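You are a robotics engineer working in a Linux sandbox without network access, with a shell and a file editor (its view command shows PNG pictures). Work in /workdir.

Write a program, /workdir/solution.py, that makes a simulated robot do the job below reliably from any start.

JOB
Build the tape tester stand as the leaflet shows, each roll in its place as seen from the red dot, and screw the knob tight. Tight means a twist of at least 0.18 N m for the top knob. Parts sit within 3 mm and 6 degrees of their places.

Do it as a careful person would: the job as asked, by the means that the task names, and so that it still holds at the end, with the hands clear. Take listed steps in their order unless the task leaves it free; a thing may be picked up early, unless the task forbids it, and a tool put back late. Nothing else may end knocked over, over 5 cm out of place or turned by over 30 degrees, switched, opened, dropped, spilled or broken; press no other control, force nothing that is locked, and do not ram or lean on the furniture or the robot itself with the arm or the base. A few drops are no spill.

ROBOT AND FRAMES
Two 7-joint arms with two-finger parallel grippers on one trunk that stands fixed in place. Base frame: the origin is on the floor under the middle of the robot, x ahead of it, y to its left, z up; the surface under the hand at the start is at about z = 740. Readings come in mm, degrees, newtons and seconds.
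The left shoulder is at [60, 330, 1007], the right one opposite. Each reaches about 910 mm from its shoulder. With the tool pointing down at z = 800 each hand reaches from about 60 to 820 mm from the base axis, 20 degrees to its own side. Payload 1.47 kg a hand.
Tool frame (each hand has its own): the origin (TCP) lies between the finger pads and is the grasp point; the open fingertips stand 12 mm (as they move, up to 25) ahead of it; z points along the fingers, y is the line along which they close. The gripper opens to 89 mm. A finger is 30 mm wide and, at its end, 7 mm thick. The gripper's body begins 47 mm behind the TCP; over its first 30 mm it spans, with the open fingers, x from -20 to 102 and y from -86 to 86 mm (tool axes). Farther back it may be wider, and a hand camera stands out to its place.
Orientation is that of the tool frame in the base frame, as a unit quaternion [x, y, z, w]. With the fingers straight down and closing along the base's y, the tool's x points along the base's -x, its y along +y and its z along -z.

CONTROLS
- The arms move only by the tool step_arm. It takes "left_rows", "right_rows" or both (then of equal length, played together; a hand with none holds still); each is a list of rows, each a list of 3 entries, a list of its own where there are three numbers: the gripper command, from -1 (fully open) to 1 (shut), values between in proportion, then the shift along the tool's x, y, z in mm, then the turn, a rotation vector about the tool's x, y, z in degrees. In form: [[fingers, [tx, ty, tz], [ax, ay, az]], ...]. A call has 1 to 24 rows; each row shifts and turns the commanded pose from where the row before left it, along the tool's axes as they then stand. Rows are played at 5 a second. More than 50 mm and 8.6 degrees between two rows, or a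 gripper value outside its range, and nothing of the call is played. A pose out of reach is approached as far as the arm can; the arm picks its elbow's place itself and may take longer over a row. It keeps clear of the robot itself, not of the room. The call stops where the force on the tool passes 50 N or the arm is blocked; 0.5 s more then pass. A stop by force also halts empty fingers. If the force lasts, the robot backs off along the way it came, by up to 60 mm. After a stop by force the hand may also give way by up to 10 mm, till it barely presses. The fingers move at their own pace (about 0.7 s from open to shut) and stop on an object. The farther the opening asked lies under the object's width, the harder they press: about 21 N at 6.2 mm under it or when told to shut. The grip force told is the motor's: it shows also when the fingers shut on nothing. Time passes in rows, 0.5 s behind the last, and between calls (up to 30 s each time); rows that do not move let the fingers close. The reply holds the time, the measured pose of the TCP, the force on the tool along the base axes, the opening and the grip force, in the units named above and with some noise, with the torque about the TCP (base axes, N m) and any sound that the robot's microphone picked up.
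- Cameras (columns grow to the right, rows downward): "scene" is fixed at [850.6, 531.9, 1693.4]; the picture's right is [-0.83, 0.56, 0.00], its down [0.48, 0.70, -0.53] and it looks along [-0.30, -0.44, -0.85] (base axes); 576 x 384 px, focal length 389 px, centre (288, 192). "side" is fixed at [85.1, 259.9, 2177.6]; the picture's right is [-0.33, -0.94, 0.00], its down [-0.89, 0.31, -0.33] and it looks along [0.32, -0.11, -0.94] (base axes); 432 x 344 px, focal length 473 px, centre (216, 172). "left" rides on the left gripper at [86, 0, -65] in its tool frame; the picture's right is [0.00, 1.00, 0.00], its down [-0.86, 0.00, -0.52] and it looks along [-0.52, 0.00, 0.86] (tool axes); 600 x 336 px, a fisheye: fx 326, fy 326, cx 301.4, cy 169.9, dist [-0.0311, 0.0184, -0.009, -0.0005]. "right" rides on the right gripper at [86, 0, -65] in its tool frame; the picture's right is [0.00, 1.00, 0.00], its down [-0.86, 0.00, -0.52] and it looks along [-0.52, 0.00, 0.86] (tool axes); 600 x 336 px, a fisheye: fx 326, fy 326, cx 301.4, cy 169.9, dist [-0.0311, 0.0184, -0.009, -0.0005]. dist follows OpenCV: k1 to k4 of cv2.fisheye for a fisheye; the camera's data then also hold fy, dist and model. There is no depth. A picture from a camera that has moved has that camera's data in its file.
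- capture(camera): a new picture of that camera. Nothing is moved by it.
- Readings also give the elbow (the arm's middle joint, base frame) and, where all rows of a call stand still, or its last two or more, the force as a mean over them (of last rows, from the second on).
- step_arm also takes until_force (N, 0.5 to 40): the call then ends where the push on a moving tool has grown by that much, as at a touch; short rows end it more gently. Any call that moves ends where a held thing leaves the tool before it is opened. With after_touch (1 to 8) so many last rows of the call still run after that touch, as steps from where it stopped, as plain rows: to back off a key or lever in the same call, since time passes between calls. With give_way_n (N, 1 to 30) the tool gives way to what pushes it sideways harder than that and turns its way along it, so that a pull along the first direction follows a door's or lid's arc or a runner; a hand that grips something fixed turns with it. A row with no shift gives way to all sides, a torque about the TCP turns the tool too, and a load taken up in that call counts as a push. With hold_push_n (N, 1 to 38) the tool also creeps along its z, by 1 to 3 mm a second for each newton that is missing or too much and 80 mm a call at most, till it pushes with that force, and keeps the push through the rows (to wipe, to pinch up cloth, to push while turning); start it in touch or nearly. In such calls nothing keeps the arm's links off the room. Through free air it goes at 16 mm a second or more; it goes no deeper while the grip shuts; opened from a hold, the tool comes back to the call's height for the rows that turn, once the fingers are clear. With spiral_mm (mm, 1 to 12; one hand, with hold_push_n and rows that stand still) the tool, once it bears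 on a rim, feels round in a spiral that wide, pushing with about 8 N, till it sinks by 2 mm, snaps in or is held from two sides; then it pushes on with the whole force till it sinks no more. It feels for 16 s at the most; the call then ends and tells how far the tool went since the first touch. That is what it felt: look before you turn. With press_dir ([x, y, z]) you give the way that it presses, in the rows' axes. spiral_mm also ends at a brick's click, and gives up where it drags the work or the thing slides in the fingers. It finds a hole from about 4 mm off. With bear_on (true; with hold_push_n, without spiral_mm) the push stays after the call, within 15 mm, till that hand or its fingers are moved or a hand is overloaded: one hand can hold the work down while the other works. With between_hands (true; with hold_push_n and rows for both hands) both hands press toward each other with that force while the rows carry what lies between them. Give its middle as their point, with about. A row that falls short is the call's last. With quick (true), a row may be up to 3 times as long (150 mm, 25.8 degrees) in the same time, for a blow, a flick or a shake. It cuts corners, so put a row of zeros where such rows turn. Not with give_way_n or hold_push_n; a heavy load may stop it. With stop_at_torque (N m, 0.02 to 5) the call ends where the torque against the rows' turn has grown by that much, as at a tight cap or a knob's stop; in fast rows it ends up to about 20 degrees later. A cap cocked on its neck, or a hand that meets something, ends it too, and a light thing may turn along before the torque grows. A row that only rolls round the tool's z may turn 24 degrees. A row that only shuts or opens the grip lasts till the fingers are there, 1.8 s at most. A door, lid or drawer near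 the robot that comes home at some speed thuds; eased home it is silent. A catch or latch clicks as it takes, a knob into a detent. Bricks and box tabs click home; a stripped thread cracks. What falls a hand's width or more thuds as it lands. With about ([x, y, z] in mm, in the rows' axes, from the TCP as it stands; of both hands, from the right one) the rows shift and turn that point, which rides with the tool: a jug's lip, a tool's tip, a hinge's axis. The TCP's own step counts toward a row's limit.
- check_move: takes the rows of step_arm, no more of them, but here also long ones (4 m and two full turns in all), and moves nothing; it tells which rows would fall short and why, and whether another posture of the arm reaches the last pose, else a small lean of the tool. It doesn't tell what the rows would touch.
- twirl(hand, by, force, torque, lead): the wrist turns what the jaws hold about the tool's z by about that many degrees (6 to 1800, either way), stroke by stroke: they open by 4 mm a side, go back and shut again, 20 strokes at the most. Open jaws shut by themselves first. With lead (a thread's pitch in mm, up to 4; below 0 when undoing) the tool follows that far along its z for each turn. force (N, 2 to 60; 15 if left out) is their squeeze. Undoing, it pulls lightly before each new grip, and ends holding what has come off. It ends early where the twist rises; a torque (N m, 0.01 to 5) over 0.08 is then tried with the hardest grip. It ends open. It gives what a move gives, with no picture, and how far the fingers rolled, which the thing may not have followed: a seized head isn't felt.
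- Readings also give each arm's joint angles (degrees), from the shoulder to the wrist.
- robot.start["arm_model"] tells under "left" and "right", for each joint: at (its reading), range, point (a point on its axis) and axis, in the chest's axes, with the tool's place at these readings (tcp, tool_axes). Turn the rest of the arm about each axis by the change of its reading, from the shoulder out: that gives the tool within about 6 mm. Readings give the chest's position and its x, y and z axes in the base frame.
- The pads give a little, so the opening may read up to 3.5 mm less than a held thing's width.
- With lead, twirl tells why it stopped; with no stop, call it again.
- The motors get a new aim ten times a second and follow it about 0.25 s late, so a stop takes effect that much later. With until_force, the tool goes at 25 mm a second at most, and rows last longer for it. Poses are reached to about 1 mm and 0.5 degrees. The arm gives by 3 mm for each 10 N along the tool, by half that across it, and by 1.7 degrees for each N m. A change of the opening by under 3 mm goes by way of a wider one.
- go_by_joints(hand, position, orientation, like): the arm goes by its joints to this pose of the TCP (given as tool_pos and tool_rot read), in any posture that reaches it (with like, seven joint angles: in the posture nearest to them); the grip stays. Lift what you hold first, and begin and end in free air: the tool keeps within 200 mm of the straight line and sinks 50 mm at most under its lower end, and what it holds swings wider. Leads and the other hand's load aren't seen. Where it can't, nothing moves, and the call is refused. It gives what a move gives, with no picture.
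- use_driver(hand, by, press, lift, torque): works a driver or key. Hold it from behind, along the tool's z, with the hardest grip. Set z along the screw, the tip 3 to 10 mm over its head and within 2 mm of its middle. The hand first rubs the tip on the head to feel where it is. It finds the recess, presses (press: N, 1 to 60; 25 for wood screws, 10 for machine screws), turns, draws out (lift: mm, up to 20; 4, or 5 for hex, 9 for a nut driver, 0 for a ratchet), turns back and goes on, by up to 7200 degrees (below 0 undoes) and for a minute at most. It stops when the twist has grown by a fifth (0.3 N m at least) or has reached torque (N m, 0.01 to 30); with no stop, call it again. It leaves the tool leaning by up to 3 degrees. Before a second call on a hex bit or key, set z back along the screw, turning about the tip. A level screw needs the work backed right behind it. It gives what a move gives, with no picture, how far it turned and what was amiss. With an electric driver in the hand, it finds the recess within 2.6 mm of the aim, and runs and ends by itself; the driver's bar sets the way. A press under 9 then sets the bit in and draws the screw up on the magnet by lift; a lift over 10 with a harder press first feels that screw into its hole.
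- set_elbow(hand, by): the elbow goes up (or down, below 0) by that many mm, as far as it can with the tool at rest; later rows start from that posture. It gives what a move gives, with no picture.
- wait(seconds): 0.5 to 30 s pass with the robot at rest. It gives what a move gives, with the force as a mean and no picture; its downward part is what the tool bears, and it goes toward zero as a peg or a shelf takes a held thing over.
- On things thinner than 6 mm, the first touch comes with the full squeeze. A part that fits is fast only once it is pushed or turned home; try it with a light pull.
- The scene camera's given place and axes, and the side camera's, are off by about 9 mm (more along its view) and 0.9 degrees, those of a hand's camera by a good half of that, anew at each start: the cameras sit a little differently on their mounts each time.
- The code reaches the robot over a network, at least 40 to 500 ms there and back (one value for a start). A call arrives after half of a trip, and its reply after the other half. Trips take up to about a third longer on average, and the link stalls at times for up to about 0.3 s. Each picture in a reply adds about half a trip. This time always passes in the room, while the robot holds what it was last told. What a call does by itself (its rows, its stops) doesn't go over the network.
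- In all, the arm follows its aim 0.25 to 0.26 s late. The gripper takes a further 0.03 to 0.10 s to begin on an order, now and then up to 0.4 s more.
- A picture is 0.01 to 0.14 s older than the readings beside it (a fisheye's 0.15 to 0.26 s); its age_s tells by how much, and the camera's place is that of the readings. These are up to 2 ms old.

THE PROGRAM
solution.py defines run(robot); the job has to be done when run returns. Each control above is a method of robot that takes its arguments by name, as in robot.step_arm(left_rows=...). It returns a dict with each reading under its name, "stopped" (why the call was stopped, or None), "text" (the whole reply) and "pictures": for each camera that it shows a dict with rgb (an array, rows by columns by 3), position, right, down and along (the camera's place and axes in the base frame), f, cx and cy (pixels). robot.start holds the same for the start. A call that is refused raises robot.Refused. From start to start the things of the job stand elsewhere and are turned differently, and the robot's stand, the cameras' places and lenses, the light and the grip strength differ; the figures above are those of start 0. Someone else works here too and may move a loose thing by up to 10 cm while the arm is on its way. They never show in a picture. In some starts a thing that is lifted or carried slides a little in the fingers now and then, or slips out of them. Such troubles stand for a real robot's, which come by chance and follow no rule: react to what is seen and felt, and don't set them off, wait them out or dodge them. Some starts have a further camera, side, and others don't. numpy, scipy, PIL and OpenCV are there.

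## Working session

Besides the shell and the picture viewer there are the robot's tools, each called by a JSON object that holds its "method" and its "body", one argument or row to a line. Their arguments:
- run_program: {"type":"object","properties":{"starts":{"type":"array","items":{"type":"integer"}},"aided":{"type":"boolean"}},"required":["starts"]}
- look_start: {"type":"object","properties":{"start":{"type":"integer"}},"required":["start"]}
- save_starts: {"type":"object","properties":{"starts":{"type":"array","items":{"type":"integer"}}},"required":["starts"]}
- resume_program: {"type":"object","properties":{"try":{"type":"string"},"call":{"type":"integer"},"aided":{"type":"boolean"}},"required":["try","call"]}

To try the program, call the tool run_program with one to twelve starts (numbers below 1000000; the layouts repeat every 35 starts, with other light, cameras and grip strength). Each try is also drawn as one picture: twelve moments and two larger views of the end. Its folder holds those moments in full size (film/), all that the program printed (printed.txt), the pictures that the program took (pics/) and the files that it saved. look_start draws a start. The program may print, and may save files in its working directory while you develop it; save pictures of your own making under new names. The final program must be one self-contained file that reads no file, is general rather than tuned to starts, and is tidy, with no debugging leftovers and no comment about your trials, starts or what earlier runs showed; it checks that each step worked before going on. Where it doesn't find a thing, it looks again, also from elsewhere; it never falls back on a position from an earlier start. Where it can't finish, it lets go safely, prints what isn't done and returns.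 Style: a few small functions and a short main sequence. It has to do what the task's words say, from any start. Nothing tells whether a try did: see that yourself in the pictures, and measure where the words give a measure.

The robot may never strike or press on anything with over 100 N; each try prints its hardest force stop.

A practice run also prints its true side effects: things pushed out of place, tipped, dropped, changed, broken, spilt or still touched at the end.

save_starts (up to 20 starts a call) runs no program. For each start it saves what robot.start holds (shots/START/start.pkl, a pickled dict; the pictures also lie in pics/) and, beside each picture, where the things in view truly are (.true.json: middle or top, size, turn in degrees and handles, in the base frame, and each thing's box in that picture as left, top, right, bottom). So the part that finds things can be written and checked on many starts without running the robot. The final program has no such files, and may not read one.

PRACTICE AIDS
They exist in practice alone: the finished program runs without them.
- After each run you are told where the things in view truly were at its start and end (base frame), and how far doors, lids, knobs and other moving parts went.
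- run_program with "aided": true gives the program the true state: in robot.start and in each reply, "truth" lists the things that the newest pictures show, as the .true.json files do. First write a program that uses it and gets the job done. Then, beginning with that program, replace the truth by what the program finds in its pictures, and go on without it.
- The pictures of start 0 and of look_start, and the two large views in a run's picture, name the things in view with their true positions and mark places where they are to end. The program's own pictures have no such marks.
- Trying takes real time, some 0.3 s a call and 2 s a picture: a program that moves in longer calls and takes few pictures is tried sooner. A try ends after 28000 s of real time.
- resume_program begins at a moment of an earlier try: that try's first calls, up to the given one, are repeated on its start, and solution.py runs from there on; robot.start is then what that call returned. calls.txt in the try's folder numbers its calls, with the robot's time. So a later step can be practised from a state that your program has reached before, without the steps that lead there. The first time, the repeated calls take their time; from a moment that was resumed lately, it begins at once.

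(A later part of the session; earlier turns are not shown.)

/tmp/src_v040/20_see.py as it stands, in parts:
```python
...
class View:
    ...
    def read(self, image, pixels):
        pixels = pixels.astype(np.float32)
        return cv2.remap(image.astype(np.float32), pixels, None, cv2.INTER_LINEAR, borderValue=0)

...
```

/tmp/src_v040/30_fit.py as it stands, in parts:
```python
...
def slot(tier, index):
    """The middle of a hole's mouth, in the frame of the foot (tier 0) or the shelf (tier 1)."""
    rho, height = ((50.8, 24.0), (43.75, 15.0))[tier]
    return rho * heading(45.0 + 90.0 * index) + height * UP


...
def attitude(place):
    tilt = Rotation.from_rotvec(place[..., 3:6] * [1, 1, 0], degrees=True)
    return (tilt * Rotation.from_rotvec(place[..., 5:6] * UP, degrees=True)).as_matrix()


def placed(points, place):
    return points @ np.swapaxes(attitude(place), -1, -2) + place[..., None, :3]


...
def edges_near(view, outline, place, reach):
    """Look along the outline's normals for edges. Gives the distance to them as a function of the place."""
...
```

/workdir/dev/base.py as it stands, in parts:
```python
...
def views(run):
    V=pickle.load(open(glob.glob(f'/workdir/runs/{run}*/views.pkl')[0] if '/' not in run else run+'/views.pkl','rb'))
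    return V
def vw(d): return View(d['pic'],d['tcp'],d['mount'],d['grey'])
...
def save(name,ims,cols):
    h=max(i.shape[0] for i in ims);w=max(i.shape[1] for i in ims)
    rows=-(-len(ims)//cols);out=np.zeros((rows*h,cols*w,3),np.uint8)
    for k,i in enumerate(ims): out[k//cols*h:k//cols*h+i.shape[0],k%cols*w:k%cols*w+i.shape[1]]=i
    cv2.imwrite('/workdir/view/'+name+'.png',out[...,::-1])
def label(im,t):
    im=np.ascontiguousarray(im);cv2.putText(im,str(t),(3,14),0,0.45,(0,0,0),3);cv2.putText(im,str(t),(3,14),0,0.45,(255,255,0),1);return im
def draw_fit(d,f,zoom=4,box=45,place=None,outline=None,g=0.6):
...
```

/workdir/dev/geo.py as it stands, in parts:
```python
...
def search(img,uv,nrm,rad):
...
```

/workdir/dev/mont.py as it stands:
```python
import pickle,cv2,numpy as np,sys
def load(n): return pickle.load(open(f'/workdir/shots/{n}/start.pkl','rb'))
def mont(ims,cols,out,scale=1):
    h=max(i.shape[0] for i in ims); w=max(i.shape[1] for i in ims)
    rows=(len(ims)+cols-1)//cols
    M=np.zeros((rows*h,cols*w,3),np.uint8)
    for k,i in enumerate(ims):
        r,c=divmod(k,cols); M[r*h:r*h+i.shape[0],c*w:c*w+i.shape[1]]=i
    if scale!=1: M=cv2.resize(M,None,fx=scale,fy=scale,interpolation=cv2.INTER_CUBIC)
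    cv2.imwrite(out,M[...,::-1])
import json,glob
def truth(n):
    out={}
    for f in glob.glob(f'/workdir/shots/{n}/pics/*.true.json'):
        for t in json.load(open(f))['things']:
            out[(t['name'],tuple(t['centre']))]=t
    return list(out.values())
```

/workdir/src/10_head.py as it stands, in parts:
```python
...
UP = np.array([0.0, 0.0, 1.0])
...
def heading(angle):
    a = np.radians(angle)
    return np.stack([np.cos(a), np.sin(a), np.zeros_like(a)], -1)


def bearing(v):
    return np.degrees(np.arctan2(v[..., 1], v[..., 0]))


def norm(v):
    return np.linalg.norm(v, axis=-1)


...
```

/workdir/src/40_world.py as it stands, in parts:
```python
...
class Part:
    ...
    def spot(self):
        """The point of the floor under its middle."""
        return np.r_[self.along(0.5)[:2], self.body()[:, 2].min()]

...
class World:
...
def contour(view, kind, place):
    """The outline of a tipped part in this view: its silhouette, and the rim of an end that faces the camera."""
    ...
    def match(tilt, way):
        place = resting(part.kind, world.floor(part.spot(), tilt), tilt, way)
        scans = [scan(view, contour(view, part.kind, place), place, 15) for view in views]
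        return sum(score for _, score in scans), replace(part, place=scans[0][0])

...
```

```bash
cd /workdir; for s in 7 5; do echo "=== $s"; awk '/LETGO/{n++} {a[NR]=$0; if ($0 ~ /LETGO/) l=NR} END{for(i=l;i<=NR;i++) print a[i]}' runs/041_start$s/log.txt | grep -v "^#" | grep -v "identify\|<lambda>" | cut -c1-200 | sed 's/STOCK.*\[(\(.*\)/STOCK/' | head -60; done
```

```text
=== 7
VIA LETGO peg [524. -82. 940.  60.  25.] call 333
TROUBLE the peg has left the fingers
   fit v61 seat_part [529.9 -72.9 837.7   0.    0.    0. ] d [ 1.61  3.76 -0.25  0.    0.    0.  ] q 0.37
TROUBLE the peg is not seen in its place
STEP peg 0 round 1 call 338
   fit v63 find_stand [558.8 -44.9 832.9   0.    0.  180.4] d [-0.09  0.5   0.    0.    0.   -0.17] q 0.86
   fit v63 <genexpr> [528.3 -87.1 838.9   0.    0.    0. ] d [-0.78 -3.71  0.    0.    0.    0.  ] q 0.52
   fit v63 <genexpr> [529.1 -87.1 838.9   0.    0.    0. ] d [ 0.01 -3.8   0.    0.    0.    0.  ] q 0.29
TIPPED peg [535. -72. 843.] 98 52 0.45
STOCK
VIA left [529. -79. 880. 232. -27.] tip_by 82 peg [535. -72. 843.] 98
   fit v68 sight [521.9 -83.1 856.1 -69.   56.1  59.6] d [-1.12  3.73 -5.08  7.31 -5.98  7.22] q 0.54
   fit v68 <genexpr> [537.6 -69.7 838.9   0.    0.    0. ] d [ 3.84 -0.06  0.    0.    0.    0.  ] q 0.18
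   fit v68 <genexpr> [534.2 -69.5 838.9   0.    0.    0. ] d [0.44 0.15 0.   0.   0.   0.  ] q 0.28
TIPPED peg [534. -69. 842.] 79 49 0.57
VIA left [537. -66. 879. 229.  29.] tip_by -63 peg [534. -69. 842.] 79
   fit v69 sight [520.6 -82.1 854.1 -53.   60.5  40.9] d [-1.18  0.7  -0.02  6.63  8.12 -7.69] q 0.55
   fit v69 <genexpr> [525.7 -79.9 838.9   0.    0.    0. ] d [-0.84 -3.16  0.    0.    0.    0.  ] q 0.19
   fit v69 <genexpr> [525.8 -77.6 838.9   0.    0.    0. ] d [-0.75 -0.86  0.    0.    0.    0.  ] q 0.40
TROUBLE the peg is not where it was
STEP peg 0 round 2 call 375
   fit v70 find_stand [558.8 -45.  832.9   0.    0.  180.4] d [-0.04 -0.01  0.    0.    0.   -0.01] q 0.72
   fit v71 <genexpr> [529.8 -88.2 838.9   0.    0.    0. ] d [  1.94 -15.1    0.     0.     0.     0.  ] q 0.41
   fit v71 <genexpr> [527.2 -71.5 838.9   0.    0.    0. ] d [-0.68  1.55  0.    0.    0.    0.  ] q 0.30
TIPPED peg [534. -78. 848.] 55 46 0.57
STOCK
VIA left [537. -75. 885. 226.  33.] tip_by -55 peg [534. -78. 848.] 55
   fit v76 sight [522.3 -82.8 857.5 -38.3  39.4  44.1] d [-1.2   6.47  0.01  1.4   1.73 -2.36] q 0.39
   fit v76 <genexpr> [529.6 -76.4 838.9   0.    0.    0. ] d [ 1.45 -0.03  0.    0.    0.    0.  ] q 0.19
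   fit v76 <genexpr> [528.3 -76.4 838.9   0.    0.    0. ] d [ 0.13 -0.06  0.    0.    0.    0.  ] q 0.39
TROUBLE the peg is not where it was
STEP peg 0 round 3 call 407
   fit v78 find_stand [558.9 -45.1 832.9   0.    0.  180.5] d [ 0.11 -0.17  0.    0.    0.    0.03] q 0.84
   fit v78 <genexpr> [528.7 -79.4 838.9   0.    0.    0. ] d [-0.7   2.52  0.    0.    0.    0.  ] q 0.32
   fit v78 <genexpr> [529.7 -83.5 838.9   0.    0.    0. ] d [ 0.26 -1.54  0.    0.    0.    0.  ] q 0.28
TIPPED peg [533. -72. 847.] 92 52 0.71
STOCK
VIA left [528. -79. 884. 232. -23.] tip_by 70 peg [533. -72. 847.] 92
   fit v83 sight [521.1 -84.2 856.1 -63.7  55.6  47.6] d [-0.39  3.16 -5.2   8.94 -1.51 -4.04] q 0.55
   fit v83 <genexpr> [542.6 -64.4 838.9   0.    0.    0. ] d [9.46 6.45 0.   0.   0.   0.  ] q 0.11
   fit v83 <genexpr> [532.7 -70.5 838.9   0.    0.    0. ] d [-0.43  0.31  0.    0.    0.    0.  ] q 0.27
TIPPED peg [532. -73. 848.] 90 46 0.47
   fit v84 sight [520.3 -87.2 860.5 -72.1  53.6  53.3] d [ 1.7  -0.85 -0.29 -7.41 -9.32  7.55] q 0.40
   fit v84 sight [520.3 -87.2 860.5 -72.1  53.6  53.3] d [ 1.7  -0.85 -0.29 -7.41 -9.32  7.55] q 0.40
TROUBLE the peg is not where it was
STEP peg 0 round 4 call 443
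   fit v86 find_stand [558.9 -45.3 832.9   0.    0.  180.4] d [ 0.03 -0.16  0.    0.    0.   -0.1 ] q 0.86
   fit v86 <genexpr> [528.5 -86.9 838.9   0.    0.    0. ] d [-0.89 -3.2   0.    0.    0.    0.  ] q 0.33
   fit v86 <genexpr> [529.  -87.5 838.9   0.    0.    0. ] d [-0.39 -3.85  0.    0.    0.    0.  ] q 0.22
TIPPED peg [536. -75. 846.] 94 44 0.45
STOCK
VIA left [529. -81. 883. 224. -27.] tip_by 68 peg [536. -75. 846.] 94
   fit v91 sight [521.5 -82.7 854.6 -60.2  56.5  51. ] d [ -0.5    5.15  -6.88   4.59 -12.15   7.06] q 0.54
   fit v91 <genexpr> [537.9 -66.5 838.9   0.    0.    0. ] d [4.43 3.79 0.   0.   0.   0.  ] q 0.31
   fit v91 <genexpr> [533.6 -70.4 838.9   0.    0.    0. ] d [ 0.13 -0.08  0.    0.    0.    0.  ] q 0.44
TROUBLE the peg is not where it was
STEP peg 0 round 5 call 475
   fit v92 find_stand [558.9 -44.8 832.9   0.    0.  180.4] d [-0.06  0.44  0.    0.    0.    0.06] q 0.73
   fit v93 <genexpr> [528.1 -92.6 838.9   0.    0.    0. ] d [  0.11 -19.16   0.     0.     0.     0.  ] q 0.41
   fit v93 <genexpr> [527.4 -71.3 838.9   0.    0.    0. ] d [-0.58  2.18  0.    0.    0.    0.  ] q 0.27
=== 5
VIA LETGO peg [461. 127. 931. -30.  12.] call 568
TROUBLE the peg has left the fingers
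   fit v106 seat_part [468.3 124.1 838.4   0.    0.    0. ] d [ 1.56 -0.68 -0.41  0.    0.    0.  ] q 0.15
TROUBLE the peg is not seen in its place
STEP peg 1 round 1 call 573
   fit v107 find_stand [508.8 109.  833.8   0.    0.   25. ] d [ 1.04 -0.7   0.    0.    0.    0.2 ] q 0.87
   fit v107 <genexpr> [472.2 134.3 839.8   0.    0.    0. ] d [3.33 9.75 0.   0.   0.   0.  ] q 0.50
   fit v107 <genexpr> [472.5 134.1 839.8   0.    0.    0. ] d [3.61 9.54 0.   0.   0.   0.  ] q 0.25
TIPPED peg [477. 127. 849.] 54 109 0.68
   fit v107 <genexpr> [492.2 298.8 740.    0.    0.    0. ] d [-9.72 -9.34  0.    0.    0.    0.  ] q 0.52
   fit v107 <genexpr> [502.1 305.5 740.    0.    0.    0. ] d [ 0.15 -2.58  0.    0.    0.    0.  ] q 0.47
TIPPED peg [495. 304. 740.] 91 40 1.0
STOCK
VIA left [471. 146. 885. 289.  49.] tip_by -54 peg [477. 127. 849.] 54
   fit v113 sight [483.4 115.6 858.1 -51.5 -12.6 103.8] d [ 1.28  3.61 -0.23 -0.23  4.65 -4.78] q 0.24
   fit v113 <genexpr> [481.3 122.6 839.8   0.    0.    0. ] d [ 0.41 -0.27  0.    0.    0.    0.  ] q 0.48
   fit v113 <genexpr> [480.7 122.1 839.8   0.    0.    0. ] d [-0.23 -0.68  0.    0.    0.    0.  ] q 0.40
VIA right [482. 122. 883. 150.  12.] tip_by 0 peg [481. 123. 840.] 0
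   fit v114 sight [482.3 123.3 839.8   0.    0.    0. ] d [0.98 0.78 0.   0.   0.   0.  ] q 0.22
   fit v114 <genexpr> [464.1 131.4 848.8   0.    0.    0. ] d [-1.48  5.15  0.    0.    0.    0.  ] q 0.14
   fit v114 <genexpr> [465.9 126.3 848.8   0.    0.    0. ] d [0.27 0.03 0.   0.   0.   0.  ] q 0.47
   fit v115 sight [465.3 131.6 848.8   0.    0.    0. ] d [-0.57  5.35  0.    0.    0.    0.  ] q 0.29
   fit v115 sight [465.3 125.8 848.8   0.    0.    0. ] d [-0.59 -0.54  0.    0.    0.    0.  ] q 0.42
TROUBLE the peg is not where it was
STEP peg 1 round 2 call 616
   fit v116 find_stand [508.5 109.3 833.8   0.    0.   24.9] d [-0.33  0.31  0.    0.    0.   -0.13] q 0.80
   fit v116 <genexpr> [483.3 121.7 839.8   0.    0.    0. ] d [ 0.47 -0.23  0.    0.    0.    0.  ] q 0.52
   fit v116 <genexpr> [483.  121.7 839.8   0.    0.    0. ] d [ 0.18 -0.19  0.    0.    0.    0.  ] q 0.36
TIPPED peg [478. 123. 849.] 50 339 0.65
STOCK
VIA right [481. 122. 886. 519.  25.] tip_by -50 peg [478. 123. 849.] 50
   fit v122 sight [459.6 128.3 857.6  15.3  46.4 341.3] d [-4.79 -0.27 -0.14 -2.1  -0.26  2.07] q 0.36
   fit v122 <genexpr> [462.5 128.4 839.8   0.    0.    0. ] d [-3.88  2.91  0.    0.    0.    0.  ] q 0.21
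   fit v122 <genexpr> [465.9 125.9 839.8   0.    0.    0. ] d [-0.44  0.45  0.    0.    0.    0.  ] q 0.37
TROUBLE the peg is not where it was
STEP peg 1 round 3 call 647
   fit v124 find_stand [507.5 109.5 833.8   0.    0.   24.4] d [-0.94  0.19  0.    0.    0.   -0.46] q 0.85
   fit v124 <genexpr> [480.4 121.  839.8   0.    0.    0. ] d [ 3.73 -3.1   0.    0.    0.    0.  ] q 0.50
   fit v124 <genexpr> [475.7 128.2 839.8   0.    0.    0. ] d [-0.95  4.1   0.    0.    0.    0.  ] q 0.40
TIPPED peg [475. 111. 849.] 51 312 0.53
STOCK
VIA right [459. 129. 879. 312.  57.] tip_by 0 peg [475. 111. 849.] 51
   fit v129 sight [461.4 128.7 857.7  29.   41.1 324.6] d [-3.64  6.87 -0.15 -8.82  7.51 13.  ] q 0.31
   fit v129 <genexpr> [465.8 125.9 848.8   0.    0.    0. ] d [0.11 0.39 0.   0.   0.   0.  ] q 0.26
   fit v129 <genexpr> [466.  125.8 848.8   0.    0.    0. ] d [0.26 0.32 0.   0.   0.   0.  ] q 0.55
VIA right [467. 125. 892. 150.  12.] tip_by 0 peg [466. 126. 849.] 0
   fit v130 sight [469.8 128.8 848.8   0.    0.    0. ] d [3.85 2.94 0.   0.   0.   0.  ] q 0.15
   fit v130 <genexpr> [471.1 127.1 839.8   0.    0.    0. ] d [3.16 2.54 0.   0.   0.   0.  ] q 0.19
   fit v130 <genexpr> [468.2 124.6 839.8   0.    0.    0. ] d [0.27 0.09 0.   0.   0.   0.  ] q 0.37
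TROUBLE the peg is not where it was
STEP peg 1 round 4 call 686
   fit v131 find_stand [508.9 109.1 833.8   0.    0.   25. ] d [ 1.35 -0.42  0.    0.    0.    0.58] q 0.86
   fit v131 <genexpr> [472.9 132.9 839.8   0.    0.    0. ] d [2.92 6.15 0.   0.   0.   0.  ] q 0.44
   fit v131 <genexpr> [472.5 134.  839.8   0.    0.    0. ] d [2.5  7.25 0.   0.   0.   0.  ] q 0.25
TIPPED peg [477. 126. 849.] 54 108 0.68
   fit v131 <genexpr> [491.8 298.1 740.    0.    0.    0. ] d [-10.13  -9.97   0.     0.     0.     0.  ] q 0.54
   fit v131 <genexpr> [501.9 305.4 740.    0.    0.    0. ] d [-0.04 -2.73  0.    0.    0.    0.  ] q 0.43
TIPPED peg [495. 304. 740.] 91 40 1.0
STOCK
VIA right [474. 135. 883. 108.  -3.] tip_by 54 peg [477. 126. 849.] 54
```

```bash
cd /workdir && cat > dev/troubles.py <<'E'
"""troubles.py RUN_START... [-m regex] [-n max per run]: the last picture before each trouble, with the last fit drawn"""
exec(open('/workdir/dev/base.py').read())
import re,argparse
ap=argparse.ArgumentParser(); ap.add_argument('runs',nargs='+'); ap.add_argument('-m',default='where it was|did not get|shifted|met some'); ap.add_argument('-n',type=int,default=5); ap.add_argument('-s',type=int,default=0); A=ap.parse_args()
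ims=[]
for run in A.runs:
    V=views('/workdir/runs/'+run); last=None; got=[]
    for ln,l in enumerate(open(f'/workdir/runs/{run}/log.txt')):
        m=re.match(r'\s+fit v(\d+)',l)
        if m: last=int(m[1])
        if l.startswith('TROUBLE') and re.search(A.m,l): got.append((last,ln+1,l[8:].strip()))
    for k,ln,t in got[A.s:A.s+A.n]:
        d=V[k]; f=max(d['fits'],key=lambda f:f['share']); im=draw_fit(d,f,2,100,g=0.8)
        label(im,f"{run[4:]} v{k} l{ln} q{f['share']:.2f} lean{d['pose'][4]:.0f} {t[4:26]}"); ims.append(im)
save('a',ims,5)
E
python dev/troubles.py 041_start7 041_start5 041_start9 041_start0
```

```text
(no output)
```

View /workdir/view/a.png

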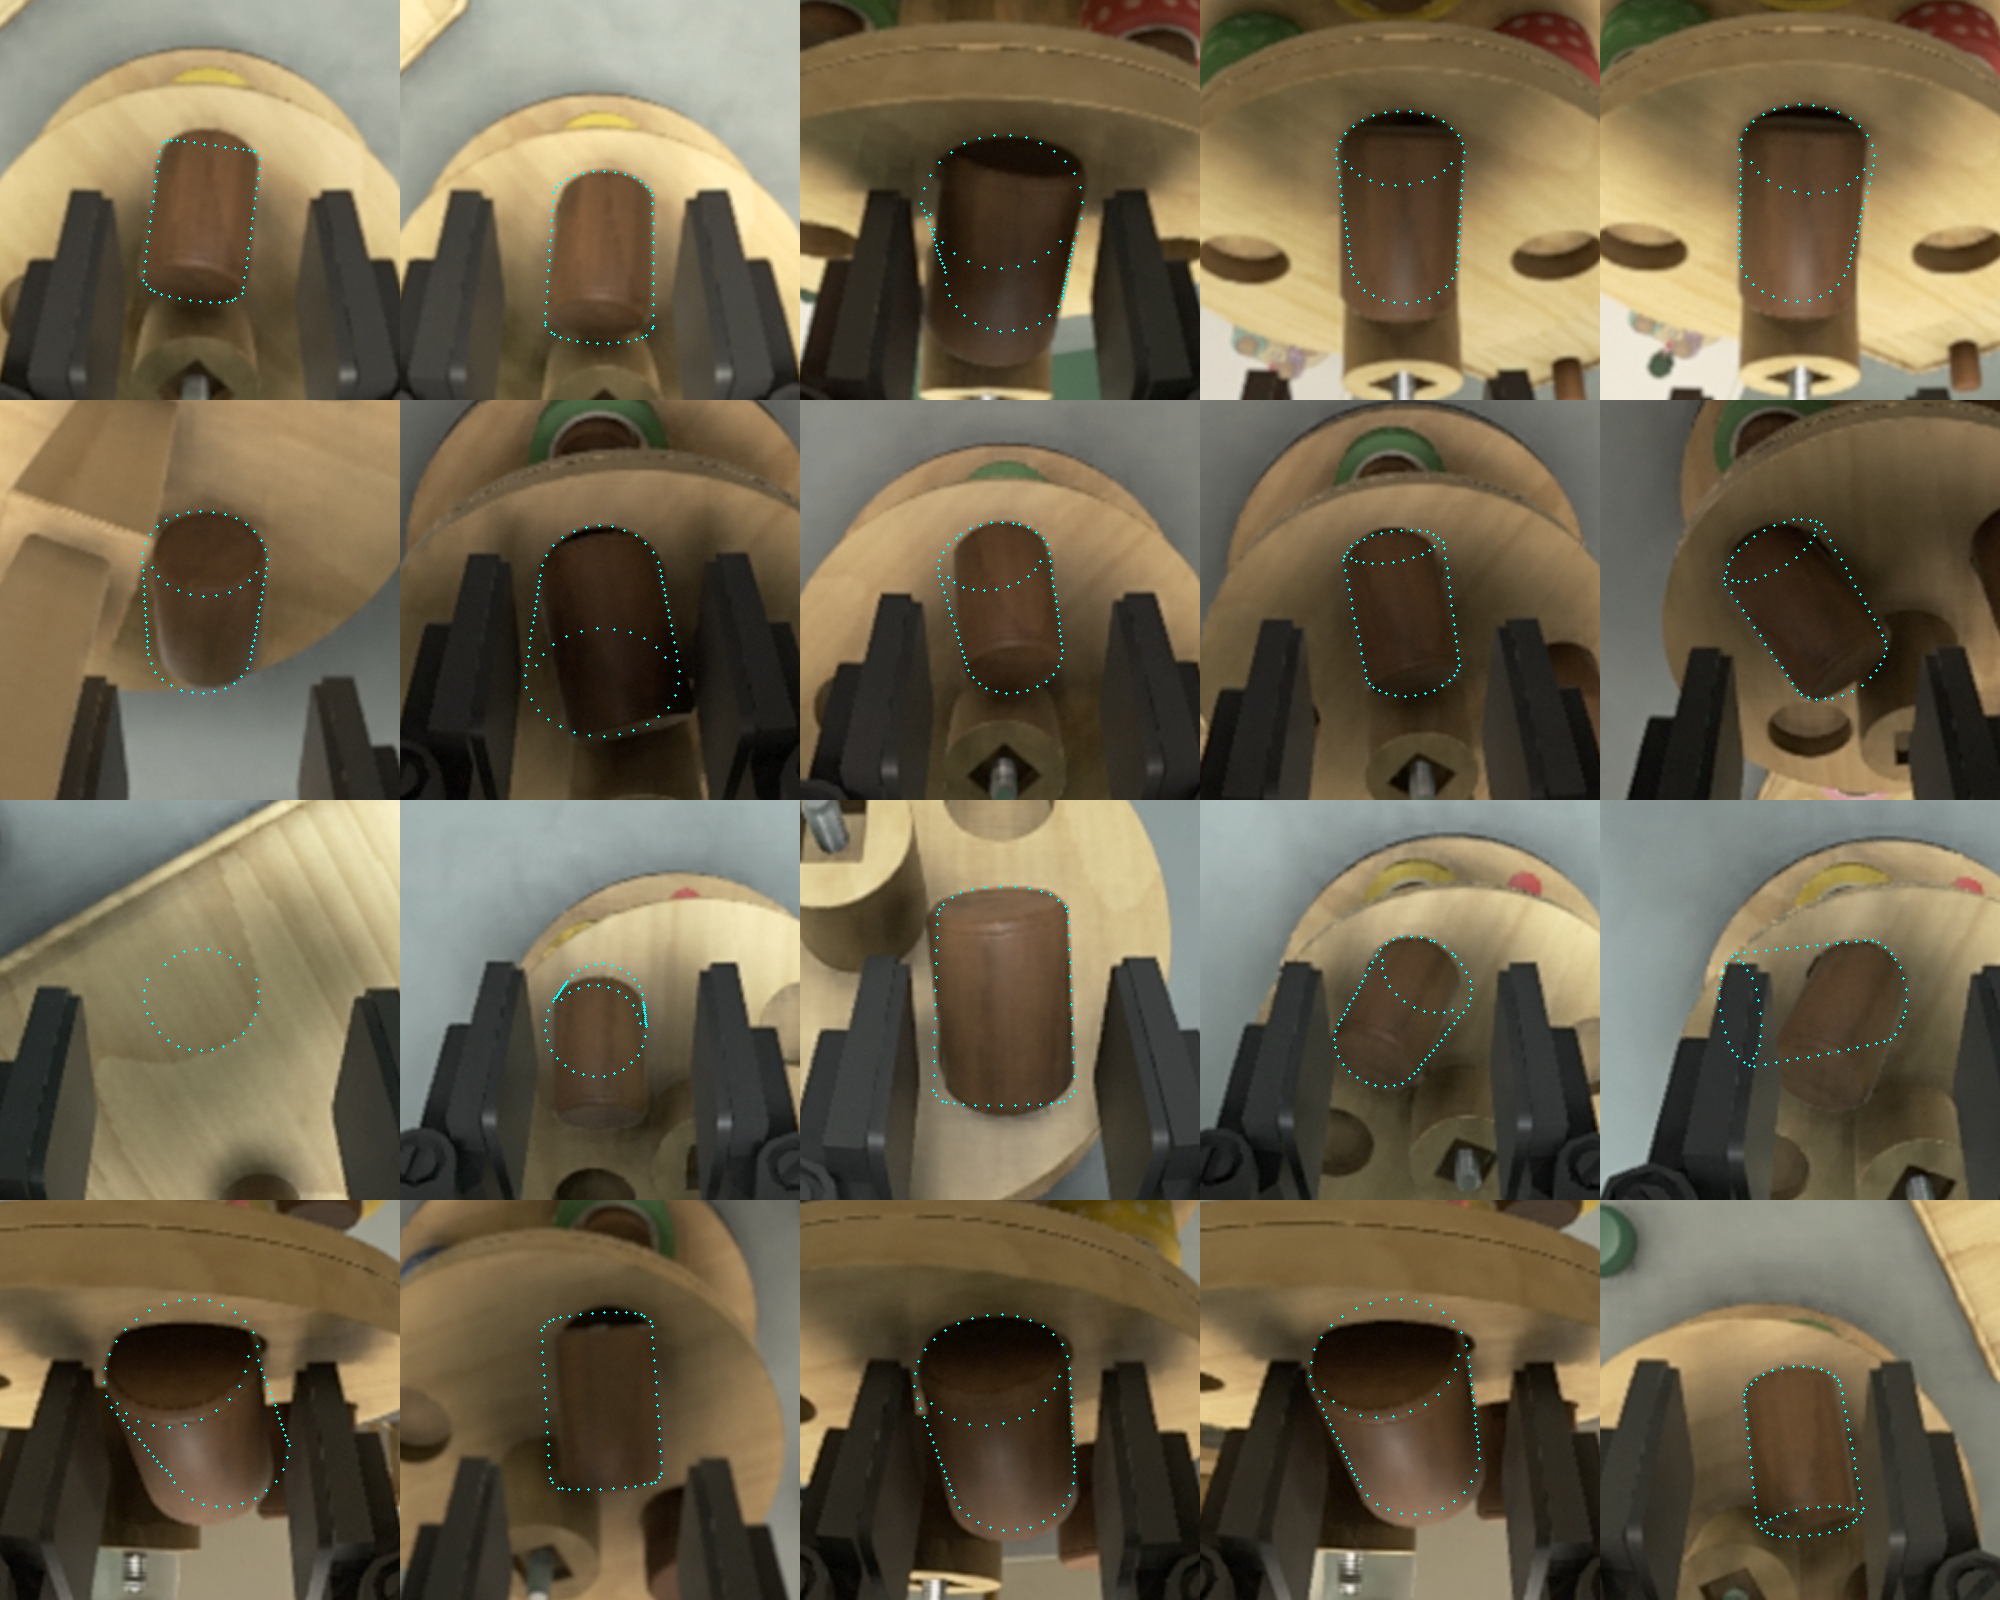

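```bash
cd /workdir && cat > /tmp/cock.py <<'E'
exec(open('/workdir/dev/base.py').read())
ims=[]
for run,ks,centre,deck in (('041_start7',range(62,100),[534,-71,861],[559,-45,834,0,0,180]),('041_start5',range(107,160),[474,123,861],[508.3,109,834,0,0,25]),):
    V=views('/workdir/runs/'+run); vs=[(k,vw(V[k])) for k in ks if k<len(V) and V[k]['pose'][2]<1000 and norm(V[k]['pose'][:2]-centre[:2])<60]
    mouths=placed(np.array([slot(1,i) for i in range(4)]),np.array(deck,float)); m=mouths[norm(mouths-centre).argmin()]
    way=bearing(np.array(centre)-m)
    def mk(u):
        p=np.r_[0,0,0,u[3]*heading(u[4]+90.)[:2],u[4]]; p[:3]=u[:3]-attitude(p)@(19*UP); return p
    best=None
    for t0 in (40,50,60,70):
        u=np.r_[centre,t0,way]
        for reach in (8,6,4,3,2):
            ds=[edges_near(v,contour(v,'peg',mk(u)),mk(u),reach)[0] for k,v in vs]
            r=least_squares(lambda x:np.concatenate([d(mk(x)) for d in ds]),u,loss='cauchy',f_scale=reach/4); u=r.x
        inl=(abs(r.fun)<1).sum()
        print(run,t0,len(vs),'centre-mouth',(u[:3]-m).round(1),norm((u[:3]-m)[:2]).round(1),'tilt',u[3].round(1),'way',u[4].round(),round(way),'low',(Part('peg',mk(u),'').spot()[2]-m[2]).round(1),inl)
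        if best is None or inl>best[0]: best=inl,u
    for k,v in vs[:10]:
        p=mk(best[1]); ims.append(draw_fit(V[k],None,2,100,place=p,outline=contour(v,'peg',p),g=0.6))
save('b',ims,5)
E
python /tmp/cock.py; python dev/troubles.py 041_start3 -n 20
```

```text
041_start7 40 8 centre-mouth [ 5.3  5.3 11.3] 7.5 tilt 47.7 way 42.0 40 low -10.0 273
041_start7 50 8 centre-mouth [ 5.3  5.3 11.3] 7.5 tilt 47.8 way 42.0 40 low -10.0 274
041_start7 60 8 centre-mouth [ 5.3  5.3 11.3] 7.5 tilt 47.8 way 42.0 40 low -10.0 272
041_start7 70 8 centre-mouth [ 5.4  5.4 11.3] 7.6 tilt 49.9 way 42.0 40 low -9.9 266
041_start5 40 11 centre-mouth [ 6.9 -0.6 10.4] 6.9 tilt 42.7 way -13.0 -8 low -11.4 396
041_start5 50 11 centre-mouth [ 6.9 -0.6 10.4] 6.9 tilt 42.7 way -13.0 -8 low -11.4 396
041_start5 60 11 centre-mouth [ 6.9 -0.6 10.4] 6.9 tilt 42.6 way -13.0 -8 low -11.4 396
041_start5 70 11 centre-mouth [ 6.9 -0.5 10.5] 6.9 tilt 42.6 way -13.0 -8 low -11.3 395
```

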